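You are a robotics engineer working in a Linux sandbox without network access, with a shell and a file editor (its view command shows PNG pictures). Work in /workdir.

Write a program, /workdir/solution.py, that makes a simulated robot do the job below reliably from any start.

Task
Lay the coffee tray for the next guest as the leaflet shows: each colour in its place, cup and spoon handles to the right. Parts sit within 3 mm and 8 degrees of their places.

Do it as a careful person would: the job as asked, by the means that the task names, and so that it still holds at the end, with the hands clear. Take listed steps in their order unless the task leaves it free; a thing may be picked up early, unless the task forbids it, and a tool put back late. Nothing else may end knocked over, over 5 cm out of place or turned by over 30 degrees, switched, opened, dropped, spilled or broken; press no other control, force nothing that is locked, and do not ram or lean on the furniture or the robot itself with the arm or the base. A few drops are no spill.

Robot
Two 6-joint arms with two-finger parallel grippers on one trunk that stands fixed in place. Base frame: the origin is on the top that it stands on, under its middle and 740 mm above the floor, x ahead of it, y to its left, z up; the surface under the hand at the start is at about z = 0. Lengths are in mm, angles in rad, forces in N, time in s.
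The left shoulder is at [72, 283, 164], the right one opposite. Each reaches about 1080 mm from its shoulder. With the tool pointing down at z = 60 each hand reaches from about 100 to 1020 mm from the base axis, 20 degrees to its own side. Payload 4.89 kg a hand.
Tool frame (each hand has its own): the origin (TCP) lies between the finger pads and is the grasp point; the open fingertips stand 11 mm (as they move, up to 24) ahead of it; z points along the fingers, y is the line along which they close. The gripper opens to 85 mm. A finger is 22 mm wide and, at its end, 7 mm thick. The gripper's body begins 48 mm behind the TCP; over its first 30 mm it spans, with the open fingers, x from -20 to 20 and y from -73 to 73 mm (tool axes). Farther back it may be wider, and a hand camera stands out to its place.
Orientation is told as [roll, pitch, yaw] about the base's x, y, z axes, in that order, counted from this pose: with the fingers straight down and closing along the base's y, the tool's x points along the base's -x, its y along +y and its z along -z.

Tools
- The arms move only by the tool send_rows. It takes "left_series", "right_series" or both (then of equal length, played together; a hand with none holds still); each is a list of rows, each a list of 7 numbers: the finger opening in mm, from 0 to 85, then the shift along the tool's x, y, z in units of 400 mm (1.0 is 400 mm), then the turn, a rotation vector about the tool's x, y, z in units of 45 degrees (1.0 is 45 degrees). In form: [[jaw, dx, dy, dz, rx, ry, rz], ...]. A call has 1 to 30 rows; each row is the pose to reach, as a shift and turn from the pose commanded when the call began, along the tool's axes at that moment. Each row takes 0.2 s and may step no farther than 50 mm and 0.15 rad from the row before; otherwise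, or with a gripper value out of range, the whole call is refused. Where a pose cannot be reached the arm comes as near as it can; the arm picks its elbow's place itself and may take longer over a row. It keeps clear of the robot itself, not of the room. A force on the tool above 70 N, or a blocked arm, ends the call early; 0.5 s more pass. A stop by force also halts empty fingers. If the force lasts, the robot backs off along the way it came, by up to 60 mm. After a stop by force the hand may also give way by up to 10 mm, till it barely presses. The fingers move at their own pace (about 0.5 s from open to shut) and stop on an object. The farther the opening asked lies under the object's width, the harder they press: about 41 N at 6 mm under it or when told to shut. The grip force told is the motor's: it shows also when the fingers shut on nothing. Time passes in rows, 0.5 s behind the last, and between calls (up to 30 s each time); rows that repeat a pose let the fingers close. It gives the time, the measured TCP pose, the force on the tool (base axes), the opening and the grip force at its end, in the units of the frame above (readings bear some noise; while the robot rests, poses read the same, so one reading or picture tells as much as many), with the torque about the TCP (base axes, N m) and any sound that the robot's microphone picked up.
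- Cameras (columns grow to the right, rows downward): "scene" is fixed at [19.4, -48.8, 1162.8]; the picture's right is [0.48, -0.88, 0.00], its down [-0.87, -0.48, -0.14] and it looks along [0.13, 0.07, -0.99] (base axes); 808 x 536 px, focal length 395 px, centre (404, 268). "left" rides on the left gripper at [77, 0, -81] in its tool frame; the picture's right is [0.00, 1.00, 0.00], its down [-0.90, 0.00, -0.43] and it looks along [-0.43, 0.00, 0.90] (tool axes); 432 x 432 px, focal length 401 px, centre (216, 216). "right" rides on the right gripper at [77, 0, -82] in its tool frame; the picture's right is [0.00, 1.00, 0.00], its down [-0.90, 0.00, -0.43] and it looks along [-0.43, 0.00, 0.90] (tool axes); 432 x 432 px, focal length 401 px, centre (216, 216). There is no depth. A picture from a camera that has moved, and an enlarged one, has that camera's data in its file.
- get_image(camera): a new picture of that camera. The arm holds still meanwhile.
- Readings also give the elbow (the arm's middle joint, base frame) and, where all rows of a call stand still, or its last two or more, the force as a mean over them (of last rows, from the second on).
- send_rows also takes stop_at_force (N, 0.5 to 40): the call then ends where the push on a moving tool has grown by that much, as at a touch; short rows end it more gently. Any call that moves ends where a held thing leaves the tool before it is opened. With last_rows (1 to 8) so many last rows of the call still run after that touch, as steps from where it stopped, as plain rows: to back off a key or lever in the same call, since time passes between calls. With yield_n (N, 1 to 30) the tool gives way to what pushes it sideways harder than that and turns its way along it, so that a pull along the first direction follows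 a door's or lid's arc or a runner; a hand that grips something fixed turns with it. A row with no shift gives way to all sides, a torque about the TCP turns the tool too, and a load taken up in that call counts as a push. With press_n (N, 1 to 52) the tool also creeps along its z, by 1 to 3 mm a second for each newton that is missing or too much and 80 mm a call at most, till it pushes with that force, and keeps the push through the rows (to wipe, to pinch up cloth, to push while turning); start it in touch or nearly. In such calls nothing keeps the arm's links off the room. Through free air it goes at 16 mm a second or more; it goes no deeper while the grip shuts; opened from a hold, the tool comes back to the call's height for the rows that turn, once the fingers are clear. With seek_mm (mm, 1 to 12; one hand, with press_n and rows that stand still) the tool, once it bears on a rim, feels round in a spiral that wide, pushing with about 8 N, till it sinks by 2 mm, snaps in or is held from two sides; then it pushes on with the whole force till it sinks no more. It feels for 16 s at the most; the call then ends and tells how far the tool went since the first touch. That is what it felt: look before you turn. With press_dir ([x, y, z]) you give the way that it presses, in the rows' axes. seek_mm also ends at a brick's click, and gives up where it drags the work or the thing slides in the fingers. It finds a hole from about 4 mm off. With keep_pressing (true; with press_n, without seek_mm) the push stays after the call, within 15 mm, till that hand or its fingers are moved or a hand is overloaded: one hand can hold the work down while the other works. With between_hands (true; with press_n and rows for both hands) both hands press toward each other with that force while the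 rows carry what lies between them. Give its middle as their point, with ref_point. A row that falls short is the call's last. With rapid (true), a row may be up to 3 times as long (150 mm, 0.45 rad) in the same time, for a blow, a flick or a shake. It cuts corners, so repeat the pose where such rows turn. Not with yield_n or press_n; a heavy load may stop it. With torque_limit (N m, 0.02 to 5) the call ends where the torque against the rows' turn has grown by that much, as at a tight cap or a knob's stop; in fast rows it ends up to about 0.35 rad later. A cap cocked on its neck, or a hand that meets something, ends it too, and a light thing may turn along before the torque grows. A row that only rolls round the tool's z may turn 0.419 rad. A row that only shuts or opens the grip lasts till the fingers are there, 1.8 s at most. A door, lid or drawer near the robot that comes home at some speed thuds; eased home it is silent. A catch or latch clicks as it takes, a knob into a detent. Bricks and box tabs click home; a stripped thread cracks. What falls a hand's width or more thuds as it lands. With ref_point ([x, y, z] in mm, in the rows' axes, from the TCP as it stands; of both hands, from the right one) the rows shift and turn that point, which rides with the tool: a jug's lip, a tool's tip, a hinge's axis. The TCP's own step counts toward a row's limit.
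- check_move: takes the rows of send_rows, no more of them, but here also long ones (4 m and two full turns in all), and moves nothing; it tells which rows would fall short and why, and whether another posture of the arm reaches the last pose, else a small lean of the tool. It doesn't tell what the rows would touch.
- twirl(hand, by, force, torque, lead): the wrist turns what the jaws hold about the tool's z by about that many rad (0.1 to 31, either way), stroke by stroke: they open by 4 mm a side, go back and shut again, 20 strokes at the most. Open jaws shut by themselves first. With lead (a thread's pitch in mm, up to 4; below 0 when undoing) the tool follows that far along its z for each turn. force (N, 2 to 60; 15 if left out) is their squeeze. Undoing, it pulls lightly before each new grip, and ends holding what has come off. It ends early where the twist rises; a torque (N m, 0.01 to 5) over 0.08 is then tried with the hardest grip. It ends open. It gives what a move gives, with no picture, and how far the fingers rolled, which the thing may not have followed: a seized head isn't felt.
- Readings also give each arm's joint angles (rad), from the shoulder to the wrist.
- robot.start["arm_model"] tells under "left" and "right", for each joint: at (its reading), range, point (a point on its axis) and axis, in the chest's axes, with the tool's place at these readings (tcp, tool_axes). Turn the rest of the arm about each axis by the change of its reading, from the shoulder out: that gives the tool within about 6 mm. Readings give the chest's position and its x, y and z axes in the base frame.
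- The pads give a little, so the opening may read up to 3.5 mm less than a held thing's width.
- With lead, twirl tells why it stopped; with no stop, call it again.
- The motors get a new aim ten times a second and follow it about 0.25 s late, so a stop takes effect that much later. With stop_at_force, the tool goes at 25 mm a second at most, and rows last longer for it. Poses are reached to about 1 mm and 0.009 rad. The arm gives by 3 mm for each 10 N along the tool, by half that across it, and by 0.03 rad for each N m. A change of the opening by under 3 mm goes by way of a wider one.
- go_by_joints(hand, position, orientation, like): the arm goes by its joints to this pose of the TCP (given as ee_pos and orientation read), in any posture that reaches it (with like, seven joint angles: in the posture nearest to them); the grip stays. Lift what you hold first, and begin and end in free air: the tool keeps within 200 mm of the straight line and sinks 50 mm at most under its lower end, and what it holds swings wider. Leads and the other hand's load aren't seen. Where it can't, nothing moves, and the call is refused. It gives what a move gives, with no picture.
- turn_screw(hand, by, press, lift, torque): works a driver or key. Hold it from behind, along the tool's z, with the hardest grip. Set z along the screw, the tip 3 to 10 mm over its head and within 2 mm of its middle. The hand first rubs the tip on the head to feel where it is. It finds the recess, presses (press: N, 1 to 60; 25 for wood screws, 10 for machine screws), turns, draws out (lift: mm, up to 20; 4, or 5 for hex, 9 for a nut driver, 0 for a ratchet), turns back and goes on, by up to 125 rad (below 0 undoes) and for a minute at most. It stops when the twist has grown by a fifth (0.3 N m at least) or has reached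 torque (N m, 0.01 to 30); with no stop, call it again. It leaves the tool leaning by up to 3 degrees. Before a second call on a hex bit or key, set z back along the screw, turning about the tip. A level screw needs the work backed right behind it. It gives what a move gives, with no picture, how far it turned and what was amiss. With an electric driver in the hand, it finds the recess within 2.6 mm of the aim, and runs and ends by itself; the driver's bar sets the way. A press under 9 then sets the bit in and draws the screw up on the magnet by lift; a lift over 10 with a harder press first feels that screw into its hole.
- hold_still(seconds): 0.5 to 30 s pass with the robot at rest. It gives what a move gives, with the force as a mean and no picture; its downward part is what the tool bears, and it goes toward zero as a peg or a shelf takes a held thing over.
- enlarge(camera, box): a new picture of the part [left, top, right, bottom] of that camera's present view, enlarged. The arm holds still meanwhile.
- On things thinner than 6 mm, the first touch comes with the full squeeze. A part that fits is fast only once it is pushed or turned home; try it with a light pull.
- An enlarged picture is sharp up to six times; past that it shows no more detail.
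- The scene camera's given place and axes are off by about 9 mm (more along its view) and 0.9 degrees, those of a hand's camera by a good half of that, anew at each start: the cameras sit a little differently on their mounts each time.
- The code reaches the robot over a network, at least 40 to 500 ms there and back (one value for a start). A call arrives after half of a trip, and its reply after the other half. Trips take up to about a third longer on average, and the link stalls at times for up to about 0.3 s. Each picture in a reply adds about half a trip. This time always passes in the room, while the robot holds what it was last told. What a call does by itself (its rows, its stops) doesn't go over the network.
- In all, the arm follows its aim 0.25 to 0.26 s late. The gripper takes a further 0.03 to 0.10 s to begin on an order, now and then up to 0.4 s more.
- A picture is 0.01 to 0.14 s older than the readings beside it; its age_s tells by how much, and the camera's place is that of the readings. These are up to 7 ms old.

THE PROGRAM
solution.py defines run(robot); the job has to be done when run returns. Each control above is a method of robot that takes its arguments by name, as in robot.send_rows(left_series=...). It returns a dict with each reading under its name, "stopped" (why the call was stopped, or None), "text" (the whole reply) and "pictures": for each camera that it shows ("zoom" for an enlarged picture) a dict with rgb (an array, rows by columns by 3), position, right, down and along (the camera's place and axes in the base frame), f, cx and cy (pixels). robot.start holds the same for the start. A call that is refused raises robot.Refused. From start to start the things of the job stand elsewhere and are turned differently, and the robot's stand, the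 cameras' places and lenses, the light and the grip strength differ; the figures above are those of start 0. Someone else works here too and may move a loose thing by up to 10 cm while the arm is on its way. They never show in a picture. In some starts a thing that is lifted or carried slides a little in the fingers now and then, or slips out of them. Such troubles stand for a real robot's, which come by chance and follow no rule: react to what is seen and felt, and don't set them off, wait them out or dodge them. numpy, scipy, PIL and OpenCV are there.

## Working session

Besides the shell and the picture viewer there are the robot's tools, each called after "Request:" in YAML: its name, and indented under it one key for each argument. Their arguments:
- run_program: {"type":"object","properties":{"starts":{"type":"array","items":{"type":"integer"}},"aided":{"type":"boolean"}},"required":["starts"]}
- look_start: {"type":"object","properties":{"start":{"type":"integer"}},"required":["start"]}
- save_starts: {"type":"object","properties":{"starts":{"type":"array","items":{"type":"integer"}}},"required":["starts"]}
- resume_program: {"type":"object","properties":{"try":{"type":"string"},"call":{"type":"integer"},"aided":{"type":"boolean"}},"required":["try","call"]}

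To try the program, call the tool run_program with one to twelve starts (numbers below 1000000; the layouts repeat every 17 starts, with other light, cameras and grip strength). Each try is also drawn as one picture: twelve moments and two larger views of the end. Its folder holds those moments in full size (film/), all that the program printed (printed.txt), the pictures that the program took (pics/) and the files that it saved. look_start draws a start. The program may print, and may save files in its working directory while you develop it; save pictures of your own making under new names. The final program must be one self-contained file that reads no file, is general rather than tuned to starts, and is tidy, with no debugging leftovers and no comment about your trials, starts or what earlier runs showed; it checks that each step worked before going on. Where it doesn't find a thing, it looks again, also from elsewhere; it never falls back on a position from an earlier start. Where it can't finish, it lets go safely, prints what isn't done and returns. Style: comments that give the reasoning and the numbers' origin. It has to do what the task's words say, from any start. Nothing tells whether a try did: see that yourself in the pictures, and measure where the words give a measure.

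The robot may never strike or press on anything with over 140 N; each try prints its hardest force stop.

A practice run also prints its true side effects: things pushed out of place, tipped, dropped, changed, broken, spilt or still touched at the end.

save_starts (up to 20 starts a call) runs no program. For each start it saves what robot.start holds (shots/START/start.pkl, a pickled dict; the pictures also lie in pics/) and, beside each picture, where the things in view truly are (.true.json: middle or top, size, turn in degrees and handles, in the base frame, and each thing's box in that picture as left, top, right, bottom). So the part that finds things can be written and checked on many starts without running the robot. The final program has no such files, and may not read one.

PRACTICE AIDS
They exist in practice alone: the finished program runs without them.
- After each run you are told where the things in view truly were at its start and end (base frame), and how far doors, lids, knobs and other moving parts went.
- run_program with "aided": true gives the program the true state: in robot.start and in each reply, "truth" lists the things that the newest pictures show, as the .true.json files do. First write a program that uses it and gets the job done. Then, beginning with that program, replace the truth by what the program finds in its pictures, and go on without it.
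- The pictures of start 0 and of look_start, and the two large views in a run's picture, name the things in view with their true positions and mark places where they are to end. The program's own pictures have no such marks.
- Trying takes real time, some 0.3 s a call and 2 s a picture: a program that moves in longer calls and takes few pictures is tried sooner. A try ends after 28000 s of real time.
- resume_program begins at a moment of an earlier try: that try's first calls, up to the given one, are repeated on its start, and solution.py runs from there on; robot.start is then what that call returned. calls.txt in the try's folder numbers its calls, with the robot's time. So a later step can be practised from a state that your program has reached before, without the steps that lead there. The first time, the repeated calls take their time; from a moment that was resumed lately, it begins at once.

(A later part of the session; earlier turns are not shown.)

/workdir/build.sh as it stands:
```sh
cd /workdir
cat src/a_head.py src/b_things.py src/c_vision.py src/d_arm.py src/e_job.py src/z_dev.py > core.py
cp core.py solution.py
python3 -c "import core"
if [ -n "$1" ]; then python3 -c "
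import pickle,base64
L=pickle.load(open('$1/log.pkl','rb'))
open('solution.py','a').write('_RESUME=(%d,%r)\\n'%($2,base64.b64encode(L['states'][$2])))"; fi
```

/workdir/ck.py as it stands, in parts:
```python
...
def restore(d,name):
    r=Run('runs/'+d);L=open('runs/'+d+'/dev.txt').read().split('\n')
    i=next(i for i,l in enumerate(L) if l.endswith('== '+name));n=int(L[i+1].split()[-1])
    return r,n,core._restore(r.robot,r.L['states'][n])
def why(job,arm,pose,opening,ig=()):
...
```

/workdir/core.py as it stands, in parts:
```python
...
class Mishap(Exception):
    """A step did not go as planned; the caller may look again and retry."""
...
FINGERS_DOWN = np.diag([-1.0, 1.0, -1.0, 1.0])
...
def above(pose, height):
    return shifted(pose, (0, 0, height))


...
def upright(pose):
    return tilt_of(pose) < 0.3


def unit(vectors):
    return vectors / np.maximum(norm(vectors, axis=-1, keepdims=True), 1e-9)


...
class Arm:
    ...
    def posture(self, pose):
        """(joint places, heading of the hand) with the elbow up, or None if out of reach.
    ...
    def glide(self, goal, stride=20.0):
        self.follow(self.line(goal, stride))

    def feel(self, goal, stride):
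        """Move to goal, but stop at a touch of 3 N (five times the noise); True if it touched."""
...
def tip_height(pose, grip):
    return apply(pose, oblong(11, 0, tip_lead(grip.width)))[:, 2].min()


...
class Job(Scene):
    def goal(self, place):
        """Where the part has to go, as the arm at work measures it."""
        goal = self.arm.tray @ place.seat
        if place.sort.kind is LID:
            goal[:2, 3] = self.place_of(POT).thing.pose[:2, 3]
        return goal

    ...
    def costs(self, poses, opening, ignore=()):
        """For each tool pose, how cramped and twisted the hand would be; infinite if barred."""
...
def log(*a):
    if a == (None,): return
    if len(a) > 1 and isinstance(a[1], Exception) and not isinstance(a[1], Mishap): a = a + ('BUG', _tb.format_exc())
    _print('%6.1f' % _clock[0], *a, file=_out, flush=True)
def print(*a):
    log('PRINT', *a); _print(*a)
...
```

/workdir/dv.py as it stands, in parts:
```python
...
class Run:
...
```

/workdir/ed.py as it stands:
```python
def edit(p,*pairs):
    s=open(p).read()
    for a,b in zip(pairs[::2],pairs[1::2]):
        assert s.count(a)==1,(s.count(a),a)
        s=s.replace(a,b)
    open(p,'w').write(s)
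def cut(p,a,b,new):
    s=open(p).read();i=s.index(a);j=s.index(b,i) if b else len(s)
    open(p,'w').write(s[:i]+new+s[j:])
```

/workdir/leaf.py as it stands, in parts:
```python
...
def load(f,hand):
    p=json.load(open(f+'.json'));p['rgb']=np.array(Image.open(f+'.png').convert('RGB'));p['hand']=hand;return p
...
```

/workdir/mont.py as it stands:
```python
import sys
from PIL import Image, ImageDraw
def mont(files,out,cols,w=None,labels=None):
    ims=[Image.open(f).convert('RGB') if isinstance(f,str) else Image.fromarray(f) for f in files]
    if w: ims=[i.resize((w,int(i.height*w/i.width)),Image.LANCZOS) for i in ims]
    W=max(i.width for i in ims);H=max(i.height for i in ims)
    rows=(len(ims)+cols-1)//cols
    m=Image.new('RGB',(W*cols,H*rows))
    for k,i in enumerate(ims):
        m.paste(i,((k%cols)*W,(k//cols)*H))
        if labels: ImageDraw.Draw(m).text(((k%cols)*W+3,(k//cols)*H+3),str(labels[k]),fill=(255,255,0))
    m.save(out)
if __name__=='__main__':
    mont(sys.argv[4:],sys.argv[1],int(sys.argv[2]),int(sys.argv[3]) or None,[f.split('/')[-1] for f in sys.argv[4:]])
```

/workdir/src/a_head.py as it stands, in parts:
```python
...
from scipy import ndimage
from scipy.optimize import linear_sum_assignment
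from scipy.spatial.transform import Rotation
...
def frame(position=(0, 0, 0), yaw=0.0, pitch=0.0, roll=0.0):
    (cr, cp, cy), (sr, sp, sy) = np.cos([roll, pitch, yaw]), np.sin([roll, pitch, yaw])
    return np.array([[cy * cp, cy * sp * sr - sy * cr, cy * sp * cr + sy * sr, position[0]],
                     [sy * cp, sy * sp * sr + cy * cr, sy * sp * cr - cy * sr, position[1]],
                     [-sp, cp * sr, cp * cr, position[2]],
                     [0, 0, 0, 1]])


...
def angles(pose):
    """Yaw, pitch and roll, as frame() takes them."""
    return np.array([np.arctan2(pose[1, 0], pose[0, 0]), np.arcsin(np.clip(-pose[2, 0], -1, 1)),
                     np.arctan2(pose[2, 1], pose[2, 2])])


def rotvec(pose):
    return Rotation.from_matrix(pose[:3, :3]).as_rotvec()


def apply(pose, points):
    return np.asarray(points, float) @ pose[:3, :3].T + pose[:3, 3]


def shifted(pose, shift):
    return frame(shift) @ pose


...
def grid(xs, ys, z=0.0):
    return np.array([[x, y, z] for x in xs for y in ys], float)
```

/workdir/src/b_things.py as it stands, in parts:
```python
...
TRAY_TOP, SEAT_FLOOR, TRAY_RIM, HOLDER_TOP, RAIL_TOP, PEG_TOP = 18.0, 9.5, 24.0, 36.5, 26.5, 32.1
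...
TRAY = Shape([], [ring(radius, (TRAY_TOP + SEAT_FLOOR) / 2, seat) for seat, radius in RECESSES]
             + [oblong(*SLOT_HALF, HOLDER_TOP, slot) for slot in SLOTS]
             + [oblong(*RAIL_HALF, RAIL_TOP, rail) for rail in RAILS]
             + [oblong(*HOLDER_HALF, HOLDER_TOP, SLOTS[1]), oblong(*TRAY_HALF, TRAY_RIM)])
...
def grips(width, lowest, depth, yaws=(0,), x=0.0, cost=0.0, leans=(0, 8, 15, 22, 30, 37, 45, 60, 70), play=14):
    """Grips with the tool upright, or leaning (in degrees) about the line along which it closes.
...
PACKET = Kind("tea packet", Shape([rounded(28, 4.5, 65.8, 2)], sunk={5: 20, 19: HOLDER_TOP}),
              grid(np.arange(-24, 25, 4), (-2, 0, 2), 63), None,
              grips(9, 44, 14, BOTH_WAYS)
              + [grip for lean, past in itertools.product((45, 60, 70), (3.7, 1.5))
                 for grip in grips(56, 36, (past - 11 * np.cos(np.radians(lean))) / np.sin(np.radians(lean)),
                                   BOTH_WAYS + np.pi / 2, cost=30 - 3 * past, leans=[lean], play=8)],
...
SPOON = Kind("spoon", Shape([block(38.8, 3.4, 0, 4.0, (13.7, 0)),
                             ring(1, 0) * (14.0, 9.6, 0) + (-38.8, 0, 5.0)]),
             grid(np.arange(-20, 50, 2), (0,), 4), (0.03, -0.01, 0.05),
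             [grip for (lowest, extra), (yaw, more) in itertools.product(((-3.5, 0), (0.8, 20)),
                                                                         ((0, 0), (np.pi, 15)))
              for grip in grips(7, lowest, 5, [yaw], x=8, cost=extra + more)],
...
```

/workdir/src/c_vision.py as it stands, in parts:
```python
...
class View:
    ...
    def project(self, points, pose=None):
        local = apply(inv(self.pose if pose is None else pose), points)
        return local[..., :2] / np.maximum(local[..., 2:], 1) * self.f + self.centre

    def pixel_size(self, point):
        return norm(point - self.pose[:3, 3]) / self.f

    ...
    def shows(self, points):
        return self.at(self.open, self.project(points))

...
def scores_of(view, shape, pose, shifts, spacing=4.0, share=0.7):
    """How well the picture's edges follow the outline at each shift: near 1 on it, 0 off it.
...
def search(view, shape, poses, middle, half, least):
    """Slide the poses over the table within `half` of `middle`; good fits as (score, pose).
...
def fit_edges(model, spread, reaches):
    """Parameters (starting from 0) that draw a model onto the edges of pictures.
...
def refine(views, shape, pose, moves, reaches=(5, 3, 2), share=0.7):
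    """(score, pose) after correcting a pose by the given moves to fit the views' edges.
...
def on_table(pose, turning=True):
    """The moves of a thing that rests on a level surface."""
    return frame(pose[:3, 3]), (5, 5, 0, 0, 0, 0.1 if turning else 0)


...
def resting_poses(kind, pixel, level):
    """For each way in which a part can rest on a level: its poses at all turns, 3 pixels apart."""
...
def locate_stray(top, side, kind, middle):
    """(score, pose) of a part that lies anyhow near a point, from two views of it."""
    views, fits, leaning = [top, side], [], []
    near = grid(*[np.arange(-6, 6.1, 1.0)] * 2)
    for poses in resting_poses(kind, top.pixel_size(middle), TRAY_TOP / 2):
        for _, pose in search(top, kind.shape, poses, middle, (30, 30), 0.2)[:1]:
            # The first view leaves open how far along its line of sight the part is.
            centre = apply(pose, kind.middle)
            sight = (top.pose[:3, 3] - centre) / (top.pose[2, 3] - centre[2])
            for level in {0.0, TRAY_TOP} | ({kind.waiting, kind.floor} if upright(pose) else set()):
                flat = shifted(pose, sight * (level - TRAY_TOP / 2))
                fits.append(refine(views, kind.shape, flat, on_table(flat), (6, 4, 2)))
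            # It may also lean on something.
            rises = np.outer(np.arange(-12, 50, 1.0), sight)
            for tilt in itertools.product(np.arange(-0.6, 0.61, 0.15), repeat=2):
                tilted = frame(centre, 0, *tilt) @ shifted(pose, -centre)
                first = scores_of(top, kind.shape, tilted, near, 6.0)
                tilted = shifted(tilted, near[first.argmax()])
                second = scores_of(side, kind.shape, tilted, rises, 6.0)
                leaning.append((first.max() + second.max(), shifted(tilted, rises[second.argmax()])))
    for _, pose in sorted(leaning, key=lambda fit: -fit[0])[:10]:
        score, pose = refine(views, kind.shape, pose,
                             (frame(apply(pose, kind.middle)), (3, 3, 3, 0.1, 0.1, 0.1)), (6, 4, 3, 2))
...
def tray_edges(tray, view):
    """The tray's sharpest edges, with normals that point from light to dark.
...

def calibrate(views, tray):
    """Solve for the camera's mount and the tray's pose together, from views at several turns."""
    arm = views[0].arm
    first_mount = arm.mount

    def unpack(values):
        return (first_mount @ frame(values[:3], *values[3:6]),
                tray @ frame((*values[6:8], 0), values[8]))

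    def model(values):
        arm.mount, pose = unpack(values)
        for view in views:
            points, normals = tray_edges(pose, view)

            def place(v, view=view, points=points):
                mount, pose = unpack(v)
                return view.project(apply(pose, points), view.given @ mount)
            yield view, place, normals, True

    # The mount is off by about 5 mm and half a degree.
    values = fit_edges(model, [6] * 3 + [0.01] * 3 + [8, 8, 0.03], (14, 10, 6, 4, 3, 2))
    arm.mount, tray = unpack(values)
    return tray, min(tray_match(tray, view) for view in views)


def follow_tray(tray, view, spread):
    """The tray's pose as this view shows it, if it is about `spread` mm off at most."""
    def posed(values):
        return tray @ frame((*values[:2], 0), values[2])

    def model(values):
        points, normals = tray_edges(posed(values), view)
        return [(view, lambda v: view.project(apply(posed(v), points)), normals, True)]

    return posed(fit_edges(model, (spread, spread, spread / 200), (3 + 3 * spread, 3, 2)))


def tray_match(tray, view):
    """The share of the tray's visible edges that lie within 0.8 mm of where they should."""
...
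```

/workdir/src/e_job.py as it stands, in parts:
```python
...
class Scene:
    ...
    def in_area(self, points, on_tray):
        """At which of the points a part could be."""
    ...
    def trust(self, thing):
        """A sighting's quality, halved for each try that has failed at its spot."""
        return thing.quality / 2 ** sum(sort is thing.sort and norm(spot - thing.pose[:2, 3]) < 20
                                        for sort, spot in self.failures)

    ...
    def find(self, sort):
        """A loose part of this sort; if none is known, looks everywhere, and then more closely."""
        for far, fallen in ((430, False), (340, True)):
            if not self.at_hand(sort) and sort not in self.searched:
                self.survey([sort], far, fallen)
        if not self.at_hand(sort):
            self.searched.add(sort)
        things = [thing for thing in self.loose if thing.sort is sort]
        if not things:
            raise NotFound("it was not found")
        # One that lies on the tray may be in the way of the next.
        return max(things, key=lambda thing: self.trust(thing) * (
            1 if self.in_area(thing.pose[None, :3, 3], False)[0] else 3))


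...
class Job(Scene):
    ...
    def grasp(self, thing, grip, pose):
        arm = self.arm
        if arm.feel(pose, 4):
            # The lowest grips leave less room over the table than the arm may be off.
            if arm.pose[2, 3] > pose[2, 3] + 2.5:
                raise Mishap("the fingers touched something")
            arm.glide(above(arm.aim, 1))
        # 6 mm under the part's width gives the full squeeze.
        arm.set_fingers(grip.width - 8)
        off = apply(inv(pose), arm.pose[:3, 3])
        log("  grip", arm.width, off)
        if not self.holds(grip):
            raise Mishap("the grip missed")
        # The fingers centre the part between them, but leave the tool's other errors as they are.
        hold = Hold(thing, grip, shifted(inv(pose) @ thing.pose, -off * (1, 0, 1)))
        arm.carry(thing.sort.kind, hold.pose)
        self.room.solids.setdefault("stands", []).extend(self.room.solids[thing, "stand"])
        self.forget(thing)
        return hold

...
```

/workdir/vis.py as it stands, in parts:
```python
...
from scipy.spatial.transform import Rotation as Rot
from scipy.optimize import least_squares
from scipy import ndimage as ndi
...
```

```bash
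cd /workdir && cut -c1-190 runs/025_start105/dev.txt | head -30; grep -h -E "^ *[0-9.]+ (left|right) [0-9] " runs/02[345]*/dev.txt | awk '{print $2,$3,$4}' | tr '\n' ';'
```

```text
  12.1 tray 0.8 [371.23  40.79   0.  ]
  45.0 right 6 0.1 [364.62  47.06   0.  ] 0.0026 [ 0.27 -1.15  2.86] [  4.72 -11.17  -3.46]
  48.3 refind tray 0.7999431990350291
  48.3 TRAY MOVED [-3.2  -8.81] 0.06
  82.5 right 6 0.11 [361.95  36.3    0.  ] -0.0103 [ 5.63 10.87 -0.03] [ 51.16 -23.    -5.44]
  85.9 refind tray 0.7812288866906593
  85.9 TRAY MOVED [0.23 0.34] -0.03
  96.3 leaflet 0.89 0.52 [646.03  42.07   0.  ]
  96.3 tea packet [ 0.31 -1.26 -0.1 ]
  96.3 tea packet [-0.61 -0.64 -0.51]
  96.3 tea packet [ 1.17 -0.02 -0.55]
  96.3 capsule [ 0.39  0.56 -0.59]
  96.3 capsule [-0.34  0.45 -0.43]
  96.3 capsule [ 0.69 -0.62 -0.4 ]
  96.3 capsule [ 0.1   0.02 -0.96]
 135.1 left 6 0.52 [356.69  39.34   0.  ] -0.001 [-5.21  3.94  2.54] [ -8.31  -5.71 -13.08]
 138.5 refind tray 0.7320308552256447
 138.5 TRAY MOVED [-22.48   8.01] -0.85
 172.5 left 6 0.05 [346.41  42.2    0.  ] -0.0189 [ 4.67 -0.72  0.44] [ -8.7  -11.08   3.04]
 175.9 refind tray 0.7968965920122518
 175.9 TRAY MOVED [-0.26 -0.36] 0.0
 175.9 PRINT Interrupted: neither camera could be calibrated on the tray.
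 175.9 == tea packet 1
 175.9    checkpoint 97
 175.9 MISHAP it was not found
 175.9 == tea packet 2
 175.9    checkpoint 97
 175.9 MISHAP it was not found
 175.9 == tea packet 3
 175.9    checkpoint 97
right 6 0.93;left 6 0.91;right 6 0.9;left 6 0.91;right 6 0.71;left 6 0.92;right 6 0.9;left 6 0.88;right 6 0.92;left 6 0.79;right 6 0.93;left 6 0.9;right 6 0.92;left 6 0.92;right 6 0.87;left 6 0.92;right 6 0.92;left 6 0.81;right 6 0.91;left 6 0.89;right 6 0.92;left 6 0.92;right 6 0.93;left 6 0.92;right 6 0.1;right 6 0.11;left 6 0.52;left 6 0.05;right 6 0.79;left 6 0.87;right 6 0.92;left 6 0.85;right 6 0.92;left 6 0.88;right 6 0.88;left 6 0.91;right 6 0.89;left 6 0.92;right 6 0.92;right 6 0.93;left 6 0.78;
```

```bash
cd /workdir && python3 sm.py 9 $(ls -d runs/025_start* | grep -v 105)
```

```text
##### runs/025_start101 setup 104.7 end 644.5 seeks 2 refused 0
tea2| 152.5 held 30 0.79 [-0.12 -1.29 5.79] [-0. -0. 0.] 8.8
cap4| 348.5 laid capsule 4 46 0.94 0.84 [-1.01 -1.54] -0.0
lidd| 452.4 close 56 0.77 0.76 [529.51 341.16 0. ] [4.45 1.03] -90.0
##### runs/025_start102 setup 131.6 end 689.7 seeks 2 refused 0
tea2| 209.8 TRAY MOVED [-0.46 -1.6 ] -0.35
cup1| 549.8 held 60 0.46 [ 0.54 -0.56 -0. ] [-0. -0. -0.] 52.7
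cup2| 590.1 held 64 0.41 [-0.1 -0.61 0. ] [0. 0. 0.] 53.0
##### runs/025_start103 setup 110.2 end 649.7 seeks 3 refused 0
tea1| 159.6 TRAY MOVED [-0.98 -4.14] -0.43
##### runs/025_start104 setup 129.4 end 817.0 seeks 1 refused 3
cup1| 578.4 held 66 0.73 [ 2.2 0.11 18.19] [0. 4.4 0. ] 53.3
spo1| 657.1 held 74 0.75 [-0.24 0.06 4.08] [-0. -0. -0.] 7.7
spo2| 689.7 MISHAP! stopped in row 27 (left hand): the held thing left the tool
spo2| 694.9 zoom 78 spoon 0.65 [185.23 -66.97] []
spo2| 694.9 seen 77 spoon 0.65 [185.23 -66.97]
spo2| 694.9 lead 77 0.65 [185.22 -66.82 15.5 ] 0
spo2| 719.7 examined 79 80 0.51 [181.38 -69.07 0. ] [-89. -0. 0.]
spo2| 719.7 lead 77 0.51 [183. -95.47 11.5 ] 0
spo2| 729.6 examined 81 82 0.53 [181.58 -68.09 0. ] [-89. -0. 0.]
... 4 more
##### runs/025_start106 setup 106.6 end 675.2 seeks 5 refused 0
cap1| 233.1 close 36 0.0 0.0 [ 78.27 -22.58 0. ] [0. 0.] -90.0
cap1| 233.1 MISHAP! it is not where it was seen
cap1| 238.0 seen 37 capsule 0.72 [166.96 22.03]
cap2| 309.8 seek [0.88 3.2 3.62]
##### runs/025_start107 setup 113.5 end 690.9 seeks 2 refused 0
tea3| 236.4 TRAY MOVED [ 1.22 -1.49] -0.45
mil2| 418.9 close 54 0.0 0.0 [ 413.72 -413.92 0. ] [0. 0.] -90.0
mil2| 418.9 MISHAP! it is not where it was seen
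mil2| 423.7 seen 55 milk pot 0.92 [ 477.15 -342.41]
spo2| 655.4 held 77 0.82 [ 0.68 0.1 -2.76] [-0. 0. 0.] 8.1
##### runs/025_start108 setup 124.1 end 955.2 seeks 1 refused 0
tea1| 144.9 MISHAP! stopped in row 22 (right hand): the held thing left the tool
tea1| 150.0 lead 26 0.57 [373.27 34.76 13.5 ] 90
tea1| 183.8 examined 27 28 0.44 [393.89 77.31 4.5 ] [-180. -0. -90.]
tea1| 183.8 lead 26 0.56 [415.2 28.41 37. ] 90
tea1| 195.6 examined 29 30 0.39 [385.62 10.21 8.17] [ 0. -1. -56.]
tea1| 195.6 lead 26 0.46 [383.43 57.63 37. ] 90
tea1| 206.4 examined 31 32 0.68 [349.21 37.89 47.09] [-90. -13. -90.]
tea1| 225.3 MISHAP! the grip missed
tea1| 230.7 lead 34 0.48 [378.88 33.89 13.5 ] 90
... 18 more
##### runs/025_start109 setup 111.4 end 651.6 seeks 3 refused 0

##### runs/025_start110 setup 151.0 end 728.5 seeks 2 refused 0
cap2| 327.0 laid capsule 2 52 0.93 0.21 [0.13 0.89] -0.0
cup1| 570.3 held 74 0.34 [-0.59 0. -0.31] [-0. -0. 0.] 53.1
cup2| 625.0 held 78 0.48 [-0.46 -0.39 0.54] [-0. -0. -0.] 53.0
##### runs/025_start111 setup 88.7 end 778.8 seeks 3 refused 0
tea2| 167.7 TRAY MOVED [-0.4 1.88] 0.37
tea3| 183.6 held 30 0.84 [-0.14 0.39 -3.23] [-0. 0. -0.] 8.6
cap1| 202.6 close 32 0.0 0.0 [ 244.31 -1015.81 0. ] [0. 0.] -90.0
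cap1| 202.6 MISHAP! it is not where it was seen
cap1| 207.5 seen 33 capsule 0.88 [ 312.52 -1035.24]
sugt| 448.9 TRAY MOVED [-1.39 1.14] -0.2
spo2| 588.1 plan right False 3.4 [-90. -8. 0.]
spo2| 596.4 MISHAP! it cannot be laid as it is held
spo2| 605.9 set down [ 408.7 -164.6 25.4] 0
... 13 more
##### runs/025_start112 setup 138.4 end 734.4 seeks 2 refused 3
```

```bash
cd /workdir && cat > x8.py <<'EOF'
from ed import *
cut('src/c_vision.py','def calibrate(views, tray):','def follow_tray','''def calibrate(views, tray):
    """Solve for the camera's mount and the tray's pose together, from views at several turns."""
    arm = views[0].arm
    # The mount is off by about 5 mm and half a degree, and the tray was seen through it.
    spread = np.array([6] * 3 + [0.01] * 3 + [15, 15, 0.03])

    def unpack(values):
        return frame(values[:3], *values[3:6]), tray @ frame((*values[6:8], 0), values[8])

    def pixels(view, points, values):
        mount, pose = unpack(values)
        return view.project(apply(pose, points), view.given @ mount)

    # Edges can be followed only from near by, so first each view tells where it shows the tray.
    arm.mount, marks = np.eye(4), []
    for view in views:
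        shifts = grid(*[np.arange(-45, 45, 1.5 * view.pixel_size(tray[:3, 3]))] * 2)
        pose = shifted(tray, shifts[scores_of(view, TRAY, tray, shifts, 12.0, 0.2).argmax()])
        pose = refine([view], TRAY, pose, on_table(pose))[1]
        points = grid(np.arange(-100, 101, 50), np.arange(-150, 151, 50), TRAY_TOP)
        points = points[view.shows(apply(pose, points))]
        marks.append((view, points, view.project(apply(pose, points))))
    rough = least_squares(lambda values: np.concatenate(
        [values / spread] + [(pixels(view, points, values) - seen).ravel() / 3 for view, points, seen in marks]),
        0 * spread, x_scale=spread, loss="soft_l1").x

    def model(values):
        arm.mount, pose = unpack(rough + values)
        for view in views:
            points, normals = tray_edges(pose, view)
            yield view, lambda v, view=view, points=points: pixels(view, points, rough + v), normals, True

    arm.mount, tray = unpack(rough + fit_edges(model, spread, (6, 4, 3, 2)))
    return tray, min(tray_match(tray, view) for view in views)


''')
edit('src/a_head.py','import linear_sum_assignment','import least_squares')
EOF
grep -n linear_sum src/[a-e]_*.py | grep -v job0; python3 x8.py && sh build.sh && cat > t58.py <<'EOF'
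from dv import *
import builtins,core,sys
P=builtins.print
rng=np.random.default_rng(int(sys.argv[1]))
for d in sys.argv[3:]:
    r=Run(d)
    tr=float;L=open(d+'/dev.txt').readline().split('[')[1].split()
    first=frame((float(L[0]),float(L[1]),0))
    idx=[i for i,v in enumerate(r.views) if v['caller'][-3]=='calibrate' or v['caller'][-2]=='calibrate']
    idx=[i for i in idx if 'refind_tray' not in r.views[i]['caller']]
    for arm in('right','left'):
        ii=[i for i in idx if r.views[i]['arm']==arm][:6]
        if len(ii)<4: continue
        k=float(sys.argv[2]);extra=frame(rng.normal(size=3)*3.2*k,*(rng.normal(size=3)*.0055*k))
        r.arms[arm].mount=np.eye(4)
        V=[r.V(i) for i in ii]
        for v in V: v.given=v.given@extra
        t0=time.time();t,m=calibrate(V,shifted(first,np.r_[rng.normal(size=2)*5*k,0])@frame(yaw=rng.normal()*.008*k))
        mt=extra@r.arms[arm].mount;old=r.mount.get(arm,np.eye(4))
        P(d[5:],arm,'%.2f'%m,t[:2,3],'%.4f'%angles(t)[0],mt[:3,3],rotvec(mt)*1000,'vs old',(mt-old)[:3,3],'%.1fs'%(time.time()-t0))
EOF
python3 t58.py 0 0 runs/025_start105 runs/025_start101 runs/025_start111 runs/023_start13 runs/025_start106
```

```text
src/a_head.py:21:from scipy.optimize import linear_sum_assignment
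025_start105 right 0.88 [356.54  40.17] -0.0009 [ -1.72 -10.92   0.21] [6.52 0.04 1.64] vs old [ -1.72 -10.92   0.21] 9.6s
025_start105 left 0.90 [356.19  39.88] -0.0002 [-6.43  4.49  2.74] [ -6.7   -3.94 -13.12] vs old [-6.43  4.49  2.74] 11.2s
025_start101 right 0.92 [356.9  -10.61] -0.0006 [2.29 3.08 8.96] [1.63 0.84 5.52] vs old [ 0. -0.  0.] 13.7s
025_start101 left 0.81 [356.53 -10.44] -0.0001 [ 1.75 -4.49 -4.17] [ 3.59 -1.99 -5.86] vs old [ 0.   -0.01 -0.  ] 12.2s
025_start111 right 0.92 [ 306.09 -510.23] -0.0005 [-1.42  0.86  5.19] [-2.9   8.47 -2.59] vs old [-0.01  0.    0.  ] 10.3s
023_start13 right 0.71 [355.86 -60.48] -0.0003 [-1.48  8.53  4.53] [ 3.8  12.62  9.2 ] vs old [-0.01  0.    0.  ] 11.1s
023_start13 left 0.92 [355.99 -60.13] -0.0002 [-0.92  1.53  1.35] [-3.11  4.48  4.34] vs old [-0.  0. -0.] 17.3s
025_start106 right 0.80 [355.42 -10.45] -0.0005 [-1.8   3.51 -9.68] [-9.26  0.78 -0.93] vs old [-0. -0. -0.] 8.6s
025_start106 left 0.87 [355.69 -10.51] 0.0007 [-6.8   4.61 -4.68] [-4.76  5.21 -3.93] vs old [-0.04  0.01  0.  ] 8.3s
```

```bash
cd /workdir && (timeout 560 python3 t58.py 1 1.5 runs/025_start10[1-6] runs/023_start1[1-4] > a.out 2>&1 &) ; timeout 560 python3 t58.py 2 2 runs/025_start10[7-9] runs/025_start11? runs/024_start* > b.out 2>&1; sleep 5; cat a.out b.out | awk '{printf "%s %s %s; ", $1, $2, $3}' ; echo; cat a.out b.out | sed 's/.*vs old//' | tr -d '[]' | awk '{m=0; for(i=1;i<=3;i++){x=$i<0?-$i:$i; if(x>m)m=x}; printf "%.1f ", m}'
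```

```text
025_start107 right 0.92; 025_start107 left 0.84; 025_start108 right 0.92; 025_start108 left 0.89; 025_start109 right 0.88; 025_start109 left 0.91; 025_start110 right 0.88; 025_start110 left 0.92; 025_start111 right 0.92; 025_start112 right 0.93; 025_start112 left 0.78; 024_start16 right 0.92; 024_start16 left 0.79; 024_start17 right 0.93; 024_start17 left 0.90; 024_start27 right 0.93; 024_start27 left 0.92; 024_start32 right 0.88; 024_start32 left 0.18; 
0.0 0.0 0.0 0.0 0.0 0.0 0.0 0.0 0.0 0.0 0.0 0.0 0.1 0.0 0.0 0.0 0.0 0.0 9.8 
```

```bash
cd /workdir && sed -n '/== tea packet 1/,/== tea packet 2/p' runs/025_start108/dev.txt | sed 's/  */ /g' | cut -c1-150; sed -n '/== spoon 2/,/== review/p' runs/025_start111/dev.txt | sed 's/  */ /g' | cut -c1-150
```

```text
 124.1 == tea packet 1
 124.1 checkpoint 73
 131.9 plan right True 1.1 [90. -0. 0.]
 133.2 close 25 0.94 0.79 [ 327.33 -289.48 5. ] [ 0.63 -0.11] -90.0 
 138.0 grip 9.4 [0.12 0.13 0.5 ]
 144.9 call 83 send_rows STOPPED stopped in row 22 (right hand): the held thing left the tool; the commanded pose is now the measured one
 144.9 MISHAP! stopped in row 22 (right hand): the held thing left the tool; the commanded pose is now the measured one
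 150.0 lead 26 0.57 [373.27 34.76 13.5 ] 90
 183.8 stray ['0.45 t90 z0', '0.37 t0 z5', '0.35 t75 z2', '0.35 t90 z18']
 183.8 examined 27 28 0.44 [393.89 77.31 4.5 ] [-180. -0. -90.] 
 183.8 lead 26 0.56 [415.2 28.41 37. ] 90
 195.6 stray ['0.39 t56 z5', '0.37 t0 z19', '0.35 t90 z0', '0.33 t27 z9']
 195.6 examined 29 30 0.39 [385.62 10.21 8.17] [ 0. -1. -56.] 
 195.6 lead 26 0.46 [383.43 57.63 37. ] 90
 206.4 stray ['0.69 t90 z37', '0.65 t88 z40', '0.37 t36 z4', '0.37 t26 z15']
 206.4 examined 31 32 0.68 [349.21 37.89 47.09] [-90. -13. -90.] 
 206.4 MISHAP stopped in row 22 (right hand): the held thing left the tool; the commanded pose is now the measured one
 219.3 plan right True 34.8 [ -7. 29. -15.]
 220.9 close 33 0.62 0.52 [348.59 41.47 47.09] [-0.62 3.58] -89.9 
 225.3 grip 48.2 [-0.49 -0.09 0.09]
 225.3 MISHAP! the grip missed
 230.7 lead 34 0.48 [378.88 33.89 13.5 ] 90
 263.1 stray ['0.39 t0 z5', '0.34 t90 z0', '0.33 t101 z26', '0.32 t8 z9']
 263.1 examined 35 36 0.28 [375.46 17.67 5. ] [-1. -0. 0.] 
 263.1 lead 34 0.45 [373.79 18.63 41.9 ] 0
 273.8 stray ['0.36 t130 z-1', '0.36 t79 z24', '0.34 t73 z26', '0.34 t73 z26']
 273.8 examined 37 38 0.33 [372.65 13.59 3.44] [ 0. 4. -50.] 
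 273.8 lead 34 0.43 [402.14 31.35 37. ] 90
 284.1 stray ['0.42 t53 z6', '0.32 t90 z18', '0.31 t0 z18', '0.30 t90 z0']
 284.1 examined 39 40 0.41 [385.59 62.51 48.66] [ 179. -0. -127.] 
 284.1 lead 34 0.41 [382.7 61.88 37. ] 90
 301.5 stray ['0.50 t104 z26', '0.41 t98 z19', '0.39 t9 z29', '0.36 t101 z29']
 301.5 examined 41 42 0.49 [372.67 0.6 30.97] [ -3. 3. -76.] 
 301.5 MISHAP the grip missed
 314.2 plan right True 29.5 [89. 31. 4.]
 315.9 close 43 0.39 0.29 [372.32 0.13 30.97] [-0.35 -0.47] -3.2 
 315.9 MISHAP! it is not where it was seen
 320.9 lead 44 0.55 [373.86 42.05 13.5 ] 90
 354.4 stray ['0.41 t90 z0', '0.36 t0 z5', '0.36 t89 z-1', '0.31 t79 z15']
 354.4 examined 45 46 0.4 [393.76 74.34 4.5 ] [179. -0. -90.] 
 354.4 lead 44 0.52 [380.21 53.85 37. ] 90
 365.2 stray ['0.45 t78 z24', '0.44 t116 z4', '0.43 t60 z5', '0.43 t116 z2']
 365.2 examined 47 48 0.45 [373.48 73.14 28.95] [-179. -3. -78.] 
 365.2 lead 44 0.47 [392.92 20.44 37. ] 90
 375.9 stray ['0.42 t109 z10', '0.40 t114 z16', '0.39 t50 z-5', '0.38 t113 z13']
 375.9 examined 49 50 0.39 [385.48 10.19 35.67] [ -1. -3. -109.] 
 375.9 lead 44 0.41 [408.17 48.76 37. ] 90
 386.6 stray ['0.88 t90 z37', '0.88 t90 z37', '0.88 t90 z37', '0.83 t91 z37']
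 386.6 examined 51 52 0.87 [347.38 37.08 41.6 ] [-91. 1. -90.] 
 386.6 MISHAP it is not where it was seen
 395.9 plan right True 34.3 [-0. 30. 1.]
 397.9 close 53 0.98 0.95 [347.17 37.35 41.6 ] [-0.21 0.27] -90.9 
 402.1 grip 56.4 [ 0.12 -0.11 0.18]
 408.5 in hand 0.92 [-0.2 0.9 -0.6] 0.0 | 0.91 [-0.3 0.9 -0.7] -0.0 |
 408.5 held 54 0.92 [0.64 0.87 0.17] [ 0. 0. -0.] 56.4 
 408.5 tray 0.87 [0.61 0.12] 0.0
 411.9 over [ 0.16 0.3 20.03] [ 0.06 0.12 20.32]
 413.6 down True [ 0.36 0.2 15.83]
 432.7 call 193 SAYS ['the right tool went since the first touch: [0.0, 1.3, -0.6]']
 432.7 seek [ 0.16 1.3 -0.67]
 439.2 tray 0.99 [0.88 0.74] 0.01
 439.2 TRAY MOVED [0.44 0.37] -0.01
 439.2 laid tea packet 1 55 0.93 0.86 [-0.07 0.85] -0.3 
 439.2 == tea packet 2
 583.9 == spoon 2
 583.9 checkpoint 341
 588.1 plan right False 3.4 [-90. -8. 0.]
 591.3 close 69 0.77 0.77 [ 206.77 -237.68 13. ] [-0.3 1.1] -90.3 
 595.0 grip 8.0 [-0.18 -0.24 -0.2 ]
 596.4 MISHAP! it cannot be laid as it is held
 605.9 set down [ 408.7 -164.6 25.4] 0
 610.9 lead 70 0.74 [ 402.99 -168.98 11.5 ] 0
 634.4 stray ['0.69 t2 z-2', '0.69 t0 z0', '0.68 t3 z-2', '0.66 t6 z-2']
 634.4 examined 71 72 0.67 [ 404.34 -166.77 -1.07] [30. -1. 1.] 
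 634.4 MISHAP it cannot be laid as it is held
 641.0 plan right True 24.4 [30. 7. 1.]
 644.6 close 73 0.76 0.67 [ 404.21 -166.82 -1.07] [-0.14 -0.05] 30.1 
 649.5 grip 0.1 [ 0.52 -0.79 -3.34]
 649.5 MISHAP! the grip missed
 655.0 lead 74 0.44 [ 427.96 -155.89 11.5 ] 0
 678.8 stray ['0.74 t2 z-2', '0.74 t0 z0', '0.72 t4 z-2', '0.69 t1 z-1']
 678.8 examined 75 76 0.5 [ 405.75 -169.93 -1.2 ] [31. -1. -1.] 
 678.8 lead 74 0.41 [ 337.28 -207.33 11.5 ] 0
 688.1 stray ['0.35 t0 z0', '0.30 t10 z0', '0.29 t12 z-0', '0.29 t9 z0']
 688.1 examined 77 78 0.34 [ 339.2 -210.46 0. ] [-150. -0. 0.] 
 688.1 lead 74 0.37 [ 267.92 -247.83 11.5 ] 0
 704.7 stray ['0.28 t0 z0', '0.21 t10 z-0', '0.20 t21 z-2', '0.20 t8 z2']
 704.7 examined 79 80 0.14 [ 256.54 -255.04 0. ] [-88. -0. 0.] 
 704.7 lead 74 0.74 [ 405.38 -169.69 11.5 ] 0
 713.9 stray ['0.61 t0 z0', '0.57 t10 z-1', '0.57 t9 z-1', '0.57 t11 z-1']
 713.9 examined 81 82 0.49 [ 406.53 -169.46 0. ] [31. -0. 0.] 
 713.9 MISHAP the grip missed
 722.0 plan right True 29.7 [30. 36. -2.]
 725.6 close 83 0.86 0.74 [ 405.06 -170.42 -1.2 ] [-0.69 -0.49] 30.9 
 729.3 grip 8.3 [-0.37 0.01 -1.06]
 741.4 in hand 0.91 [-0.4 -0.1 0.9] 0.0 | 0.94 [-0.3 -0.7 -1. ] 4.9 |
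 741.4 held 84 0.91 [ 0.41 -0.37 -0.76] [-0. 0. 0.] 8.3 
 741.4 tray 0.98 [0.28 0.07] 0.13
 744.7 over [-0.21 -1.08 7.48] [-0.08 -0.43 8.16]
 746.5 down True [-0.51 -1.08 1.18]
 749.0 again [-0.31 0.92 0.88]
 753.8 tray 0.98 [ 0.33 -0.26] 0.14
 753.8 laid spoon 2 85 0.94 0.64 [0.19 0.23] 0.1 
 753.8 == review
```

```bash
cd /workdir && cat a.out | awk '{printf "%s %s %s; ", $1, $2, $3}'; echo; cat ck.py; python3 - <<'EOF'
import pickle,numpy as np
L=pickle.load(open('/workdir/runs/025_start111/log.pkl','rb'))
for n,k,kw,r in L['calls']:
    if k=='send_rows' and (644<r['clock']<650 or 725<r['clock']<730):
        s=kw.get('right_series')
        print(n,r['clock'],len(s),np.round(np.array(s[-1][:4])*[1,400,400,400],1),r.get('right_ee_pos'),r.get('right_wrist_force'),r['right_grip_width'],(r['stopped'] or '')[:90])
EOF
```

```text
025_start101 right 0.92; 025_start101 left 0.81; 025_start102 right 0.91; 025_start102 left 0.89; 025_start103 right 0.92; 025_start103 left 0.93; 025_start104 right 0.93; 025_start104 left 0.92; 025_start105 right 0.88; 025_start105 left 0.90; 025_start106 right 0.80; 025_start106 left 0.87; 023_start11 right 0.93; 023_start11 left 0.91; 023_start12 right 0.90; 023_start12 left 0.91; 023_start13 right 0.70; 023_start13 left 0.92; 023_start14 right 0.90; 023_start14 left 0.88; 
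from t10 import *
def restore(d,name):
    r=Run('runs/'+d);L=open('runs/'+d+'/dev.txt').read().split('\n')
    i=next(i for i,l in enumerate(L) if l.endswith('== '+name));n=int(L[i+1].split()[-1])
    return r,n,core._restore(r.robot,r.L['states'][n])
def why(job,arm,pose,opening,ig=()):
    room=job.room;balls=hand_balls(opening);po=arm.posture(pose)
    if not po: return 'unreachable'
    pl=po[0];hand=apply(pose,balls[:,:3]);body=np.vstack([hand,pl[1:3],np.linspace(pl[2],pl[3],6)[1:],pl[4:]]);rad=np.r_[balls[:,3],[88]*2,[58]*7]
    res=[]
    for o,g in room.solids.items():
        if o in ig: continue
        d=gaps(body,g,[])-rad;res.append((d.min().round(1),o if isinstance(o,str) else o.sort.kind.name,int(d.argmin())))
    for i,r in enumerate(room.rods(arm,30)):
        d=gaps(body,[],[r])-rad;res.append((d.min().round(1),'rod%d'%i,int(d.argmin())))
    for i,r in enumerate(arm.rods(pl)):
        d=gaps(hand,[],[r])-balls[:,3];res.append((d.min().round(1),'own%d'%i,int(d.argmin())))
    return [(float(a),b,c) for a,b,c in sorted(res)[:2]]
import builtins;print=builtins.print
366 644.6 15 [21.  -7.3 -1.2 74.1] [412.2, -162.2, 36.6] [-0.2, 0.4, 0.9] 21.2 
368 645.8 2 [21.  -1.1 -0.5  2.7] [413.1, -162.6, 33.9] [-0.7, -0.7, 0.8] 21.2 
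369 647.4 3 [21.  -1.1 -0.   8. ] [413.0, -162.9, 25.5] [0.2, -0.4, 1.1] 21.2 stopped in row 3 (right hand): the force on the tool changed by as much as was asked; the 
370 648.4 2 [21.   0.1  0.  -1. ] [413.0, -162.8, 26.5] [-0.2, 0.0, 0.6] 21.2 
371 649.5 2 [ 0.  0.  0. -0.] [413.5, -163.0, 29.2] [-0.5, -0.8, 9.8] 0.1 
404 725.6 15 [ 21.  -44.8   2.7  60. ] [421.9, -158.3, 36.3] [-0.1, 0.5, -0.6] 21.0 
406 726.9 2 [21.  -0.4 -0.9  2.7] [420.7, -160.0, 34.7] [0.2, -0.6, -0.5] 21.0 
407 728.1 3 [21.  -5.1  0.1  6.5] [421.9, -160.3, 26.7] [-0.3, 0.0, -0.4] 21.0 
408 729.3 2 [0. 0. 0. 0.] [422.1, -159.4, 26.8] [0.1, -0.5, -0.3] 8.3 
```

```bash
cd /workdir && cat > t59.py <<'EOF'
from ck import *
r,n,job=restore('025_start111','spoon 2')
place=job.places[-1];thing=[t for t in job.loose if t.sort is place.sort][0];arm=job.arm
print(arm.name,thing.pose[:3,3],job.goal(place)[:3,3])
for g in SPOON.grips:
    p=thing.pose@g.pose;l=job.goal(place)@g.pose
    c=job.costs(p[None],g.opening,[thing])[0];d=job.costs(l[None],g.opening,[thing])[0]
    if g.cost<30 and tip_height(g.pose,g)<0: print(np.degrees(angles(p@FINGERS_DOWN)).round()[:2],'%.0f %.0f'%(c,d),why(job,arm,p,g.opening,[thing]) if np.isinf(c) else '','|',why(job,arm,l,g.opening,[thing]) if np.isinf(d) else '')
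EOF
python3 t59.py | cut -c1-170; sed -n '/== spoon 1/,/== spoon 2/p' runs/025_start111/dev.txt | grep plan
```

```text
right [ 207.07 -238.78   13.  ] [ 219.38 -614.83   26.5 ]
[-90.  -0.] inf 3 unreachable | 
[-90.   8.] inf 3 unreachable | 
[-90.  -8.] 2 inf  | unreachable
[-90.  15.] inf 3 unreachable | 
[-90. -15.] 2 inf  | unreachable
[-90.  22.] inf 3 unreachable | 
[-90. -22.] 2 inf  | unreachable
[-90.  30.] inf 3 unreachable | 
[-90. -30.] 2 inf  | unreachable
[-90.  37.] inf 3 unreachable | 
[-90. -37.] 2 inf  | unreachable
[-90.  45.] inf 2 unreachable | 
[-90. -45.] 3 inf  | unreachable
[-90.  60.] inf 3 unreachable | 
 558.8 plan right True 2.2 [-89.  -0.   0.]Traceback (most recent call last):
  File "/workdir/t59.py", line 8, in <module>
    if g.cost<30 and tip_height(g.pose,g)<0: print(np.degrees(angles(p@FINGERS_DOWN)).round()[:2],'%.0f %.0f'%(c,d),why(job,arm,p,g.opening,[thing]) if np.isinf(c) else '','|',why(job,arm,l,g.opening,[thing]) if np.isinf(d) else '')
                                                                                                                    ~~~^^^^^^^^^^^^^^^^^^^^^^^^^^^^^
  File "/workdir/ck.py", line 13, in why
    d=gaps(body,g,[])-rad;res.append((d.min().round(1),o if isinstance(o,str) else o.sort.kind.name,int(d.argmin())))
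                                                                                   ^^^^^^
AttributeError: 'tuple' object has no attribute 'sort'
```

```bash
cd /workdir && cat > t59.py <<'EOF'
from ck import *
r,n,job=restore('025_start111','spoon 2')
place=job.places[-1];thing=[t for t in job.loose if t.sort is place.sort][0];arm=job.arm
print(arm.ranges[3])
def bend(p):
    keep=arm.ranges.copy();arm.ranges[3,1]=4;q=arm.posture(p);arm.ranges=keep
    if not q: return np.nan
    pl=q[0];return np.arccos(unit(pl[1]-pl[0])@unit(pl[3]-pl[2]-(pl[3]-pl[2])@unit(pl[2]-pl[1])*unit(pl[2]-pl[1])))
for x in (8,):
  for lean in (0,2,4,6,8):
    for g in grips(7,-3.5,5,[0],x=x,leans=[lean]):
        p=thing.pose@g.pose;l=job.goal(place)@g.pose
        print(x,np.degrees(angles(p@FINGERS_DOWN)).round()[:2],'%.3f %.3f'%(bend(p),bend(l)),job.costs(p[None],g.opening,[thing]),job.costs(l[None],g.opening,[thing]))
EOF
python3 t59.py | cut -c1-170
```

```text
[0.03 2.86]
8 [-90.  -0.] 2.807 2.720 [inf] [3.01]
8 [-90.   2.] 2.821 2.698 [inf] [3.01]
8 [-90.  -2.] 2.791 2.741 [inf] [3.02]
8 [-90.   4.] 2.833 2.677 [inf] [3.01]
8 [-90.  -4.] 2.775 2.762 [inf] [inf]
8 [-90.   6.] 2.845 2.655 [inf] [3.01]
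8 [-90.  -6.] 2.758 2.782 [inf] [inf]
8 [-90.   8.] 2.854 2.633 [inf] [3.01]
8 [-90.  -8.] 2.740 2.803 [1.71] [inf]
```

```bash
cd /workdir && cat > x9.py <<'EOF'
from ed import *
edit('src/e_job.py',
'''        # One that lies on the tray may be in the way of the next.
        return max(things, key=lambda thing: self.trust(thing) * (
            1 if self.in_area(thing.pose[None, :3, 3], False)[0] else 3))
''','''        # One that lies on the tray may be in the way of the next. Else the nearest goes first, and
        # so to the seat further out: the arm cannot always fold enough to go from near to near.
        return max(things, key=lambda thing: (
            min(self.trust(thing), 0.5) * (1 if self.in_area(thing.pose[None, :3, 3], False)[0] else 3),
            -thing.pose[0, 3]))
''',
'''        if arm.feel(pose, 4):
            # The lowest grips leave less room over the table than the arm may be off.
            if arm.pose[2, 3] > pose[2, 3] + 2.5:
                raise Mishap("the fingers touched something")
            arm.glide(above(arm.aim, 1))
''','''        # A spoon that lies flat is so thin that the fingertips have to rest on the table.
        flat = thing.sort.kind is SPOON and tip_height(grip.pose, grip) > 0
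        # The lowest grips leave less room under the fingertips than the arm may be off.
        if arm.feel(above(pose, -2 * flat), 4) and arm.pose[2, 3] > pose[2, 3] + 3:
            raise Mishap("the fingers touched something")
''')
edit('src/c_vision.py',
'''    for poses in resting_poses(kind, top.pixel_size(middle), TRAY_TOP / 2):
        for _, pose in search(top, kind.shape, poses, middle, (30, 30), 0.2)[:1]:
            # The first view leaves open how far along its line of sight the part is.
            centre = apply(pose, kind.middle)
            sight = (top.pose[:3, 3] - centre) / (top.pose[2, 3] - centre[2])
            for level in {0.0, TRAY_TOP} | ({kind.waiting, kind.floor} if upright(pose) else set()):
                flat = shifted(pose, sight * (level - TRAY_TOP / 2))
                fits.append(refine(views, kind.shape, flat, on_table(flat), (6, 4, 2)))
            # It may also lean on something.
            rises = np.outer(np.arange(-12, 50, 1.0), sight)
''','''    # Close up, its size in the picture depends on whether it lies low, or on the holder or pegs.
    for poses in [poses for level in (TRAY_TOP / 2, PEG_TOP)
                  for poses in resting_poses(kind, top.pixel_size(middle), level)]:
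        for _, pose in search(top, kind.shape, poses, middle, (30, 30), 0.2)[:1]:
            # The first view leaves open how far along its line of sight the part is.
            centre, lowest = apply(pose, kind.middle), apply(pose, kind.points)[:, 2].min()
            sight = (top.pose[:3, 3] - centre) / (top.pose[2, 3] - centre[2])
            for level in {0.0, TRAY_TOP, HOLDER_TOP} | ({kind.waiting, kind.floor} if upright(pose) else set()):
                flat = shifted(pose, sight * (level - lowest))
                fits.append(refine(views, kind.shape, flat, on_table(flat), (6, 4, 2)))
            # It may also lean on something.
            rises = np.outer(np.arange(-3, 60, 1.0) - lowest, sight)
''')
EOF
python3 x9.py && sh build.sh; sed -n '/== tea packet 1/,/== tea packet 2/p' runs/025_start103/dev.txt | sed 's/  */ /g' | cut -c1-130;  sed -n '/== capsule 2/,/== capsule 3/p' runs/025_start106/dev.txt | sed 's/  */ /g' | cut -c1-130; grep -h "laid capsule 2\| capsule \[" runs/025_start110/dev.txt; sed -n '/== spoon 2/,/== review/p' runs/025_start104/dev.txt | sed 's/  */ /g' | cut -c1-130 | tail -14
```

```text
 110.2 == tea packet 1
 110.2 checkpoint 77
 117.9 plan right True 1.3 [90. -0. 0.]
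 119.0 close 31 0.93 0.81 [ 327.65 -339.9 5. ] [ 0.27 -0.64] -90.0 
 123.5 grip 8.8 [-0.6 0.15 0.9 ]
 130.5 in hand 0.87 [ 0.2 0. -0.1] -0.0 | 0.84 [ 0.1 -0.5 -0.1] 0.8 |
 130.5 held 32 0.87 [-0.01 -0.16 0.13] [-0. -0. -0.] 8.8 
 130.5 tray 0.99 [0.08 0.05] 0.06
 134.1 over [ 0.26 -0.36 20.47] [ 0.1 -0.14 20.49]
 136.3 down True [-0.14 -0.66 11.27]
 154.8 call 92 SAYS ['the right tool went since the first touch: [1.4, -4.6, 0.0]']
 154.8 seek [ 1.16 -5.26 -0.03]
 159.6 tray 1.0 [-0.98 -4.14] -0.41
 159.6 TRAY MOVED [-0.98 -4.14] -0.43
 159.6 laid tea packet 1 33 0.89 0.87 [ 0.63 -1.21] 0.1 
 159.6 == tea packet 2
 267.2 == capsule 2
 267.2 checkpoint 161
 272.8 plan right True 0.0 [-15. -0. 0.]
 275.6 close 41 0.84 0.81 [ 340.76 -488.4 0. ] [-0.71 -0.27] -90.0 
 279.6 grip 27.8 [-0.14 -0.37 0.18]
 297.1 in hand 0.76 [-0.4 0.4 -0.4] -0.0 | 0.80 [-0.2 0.6 0.1] -1.9 |
 297.1 held 42 0.76 [-0.14 0.56 0.38] [ 0. -0. -0.] 27.8 
 297.1 tray 0.87 [ 0.39 -0.18] -0.22
 299.7 over [-0.22 0. 12.12] [-0.08 0. 11.74]
 301.4 down True [-0.82 -1. 8.72]
 309.8 call 176 send_rows STOPPED stopped in row 3 (right hand): it sank and bears again, or is held from two sides; the commanded
 309.8 call 176 SAYS ['the right tool went since the first touch: [1.5, 3.7, -5.1]']
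 309.8 seek [0.88 3.2 3.62]
 314.4 tray 0.99 [ 0.25 -0.84] -0.3
 314.4 TRAY MOVED [ 0.13 -0.42] -0.07
 314.4 laid capsule 2 43 0.93 0.91 [ 0.18 -0.05] -0.0 
 314.4 == capsule 3
  43.4 capsule [ 0.5   0.74 -0.35]
  43.4 capsule [-0.42  0.5  -0.34]
  43.4 capsule [ 0.71 -0.63 -0.34]
  43.4 capsule [ 0.11  0.03 -0.92]
 327.0   laid capsule 2 52 0.93 0.21 [0.13 0.89] -0.0 
 329.4   laid capsule 2 53 0.92 0.82 [0.04 0.72] -0.0 
 706.9   laid capsule 2 88 0.93 0.9 [0.22 1.5 ] -0.0 
 757.4 stray ['0.37 t42 z-6', '0.27 t0 z13', '0.26 t40 z16', '0.25 t0 z18']
 757.4 examined 85 86 0.26 [ 288.89 -141.9 -2. ] [ 0. 2. -42.] 
 757.4 MISHAP stopped in row 27 (left hand): the held thing left the tool; the commanded pose is now the measured one
 765.8 plan left True 21.9 [-89. -0. 0.]
 769.6 close 87 0.74 0.71 [181.57 -68.49 0. ] [-0.01 -0.4 ] -88.9 
 773.7 grip 8.0 [-0.81 -0.24 0.48]
 777.8 in hand 0.75 [ 0.1 -0.3 -2. ] 0.0 | 0.90 [0.3 2.1 3.2] 3.5 |
 777.8 held 88 0.75 [-0.29 0.09 2. ] [0. 0. 0.] 8.0 
 777.8 tray 0.95 [0.13 0.18] 0.08
 781.4 over [ 0.28 -0.03 8.6 ] [ 0.11 -0.01 8.6 ]
 783.8 down True [ 0.28 -0.03 -1.1 ]
 789.1 tray 0.98 [-0.24 0.22] 0.09
 789.1 laid spoon 2 89 0.97 0.81 [-0.38 0.21] 0.2 
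 789.1 == review
```

```bash
cd /workdir && cat > t60.py <<'EOF'
from dv import *
import builtins;P=builtins.print
r=Run('runs/025_start108')
for a,b,spot in ((27,28,(373.27,34.76,13.5)),(29,30,(415.2,28.41,37)),(31,32,(383.43,57.63,37)),(35,36,(378.88,33.89,13.5)),(45,46,(373.86,42.05,13.5))):
    t=time.time();s,p=locate_stray(r.V(a),r.V(b),PACKET,np.array(spot));P(a,round(s,2),p[:3,3],np.degrees(angles(p)).round(),round(time.time()-t))
ims=[r.V(27).rgb.astype(np.uint8),r.V(28).rgb.astype(np.uint8)]
r=Run('runs/025_start110');ims+=[r.V(i).rgb.astype(np.uint8) for i in (52,53)]
mont(ims,'v/m.png',4,w=380)
EOF
python3 t60.py
```

```text
   0.0      stray ['0.96 t90 z36', '0.87 t91 z37', '0.87 t91 z37', '0.87 t91 z37']
27 0.96 [347.81  37.88  41.  ] [-90.  -0. -90.] 13
   0.0      stray ['0.87 t91 z37', '0.86 t91 z37', '0.86 t91 z37', '0.86 t91 z36']
29 0.87 [347.47  37.59  41.39] [-90.   0. -91.] 11
   0.0      stray ['0.95 t90 z36', '0.95 t90 z36', '0.88 t91 z37', '0.88 t91 z37']
31 0.95 [347.98  37.61  41.  ] [-90.  -0. -90.] 12
   0.0      stray ['0.96 t90 z36', '0.87 t89 z36', '0.87 t89 z36', '0.87 t90 z36']
35 0.96 [347.05  37.53  41.  ] [-91.  -0. -90.] 12
   0.0      stray ['0.95 t90 z36', '0.87 t91 z37', '0.87 t91 z37', '0.87 t91 z37']
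45 0.95 [347.15  37.26  41.  ] [-91.  -0. -90.] 13
```

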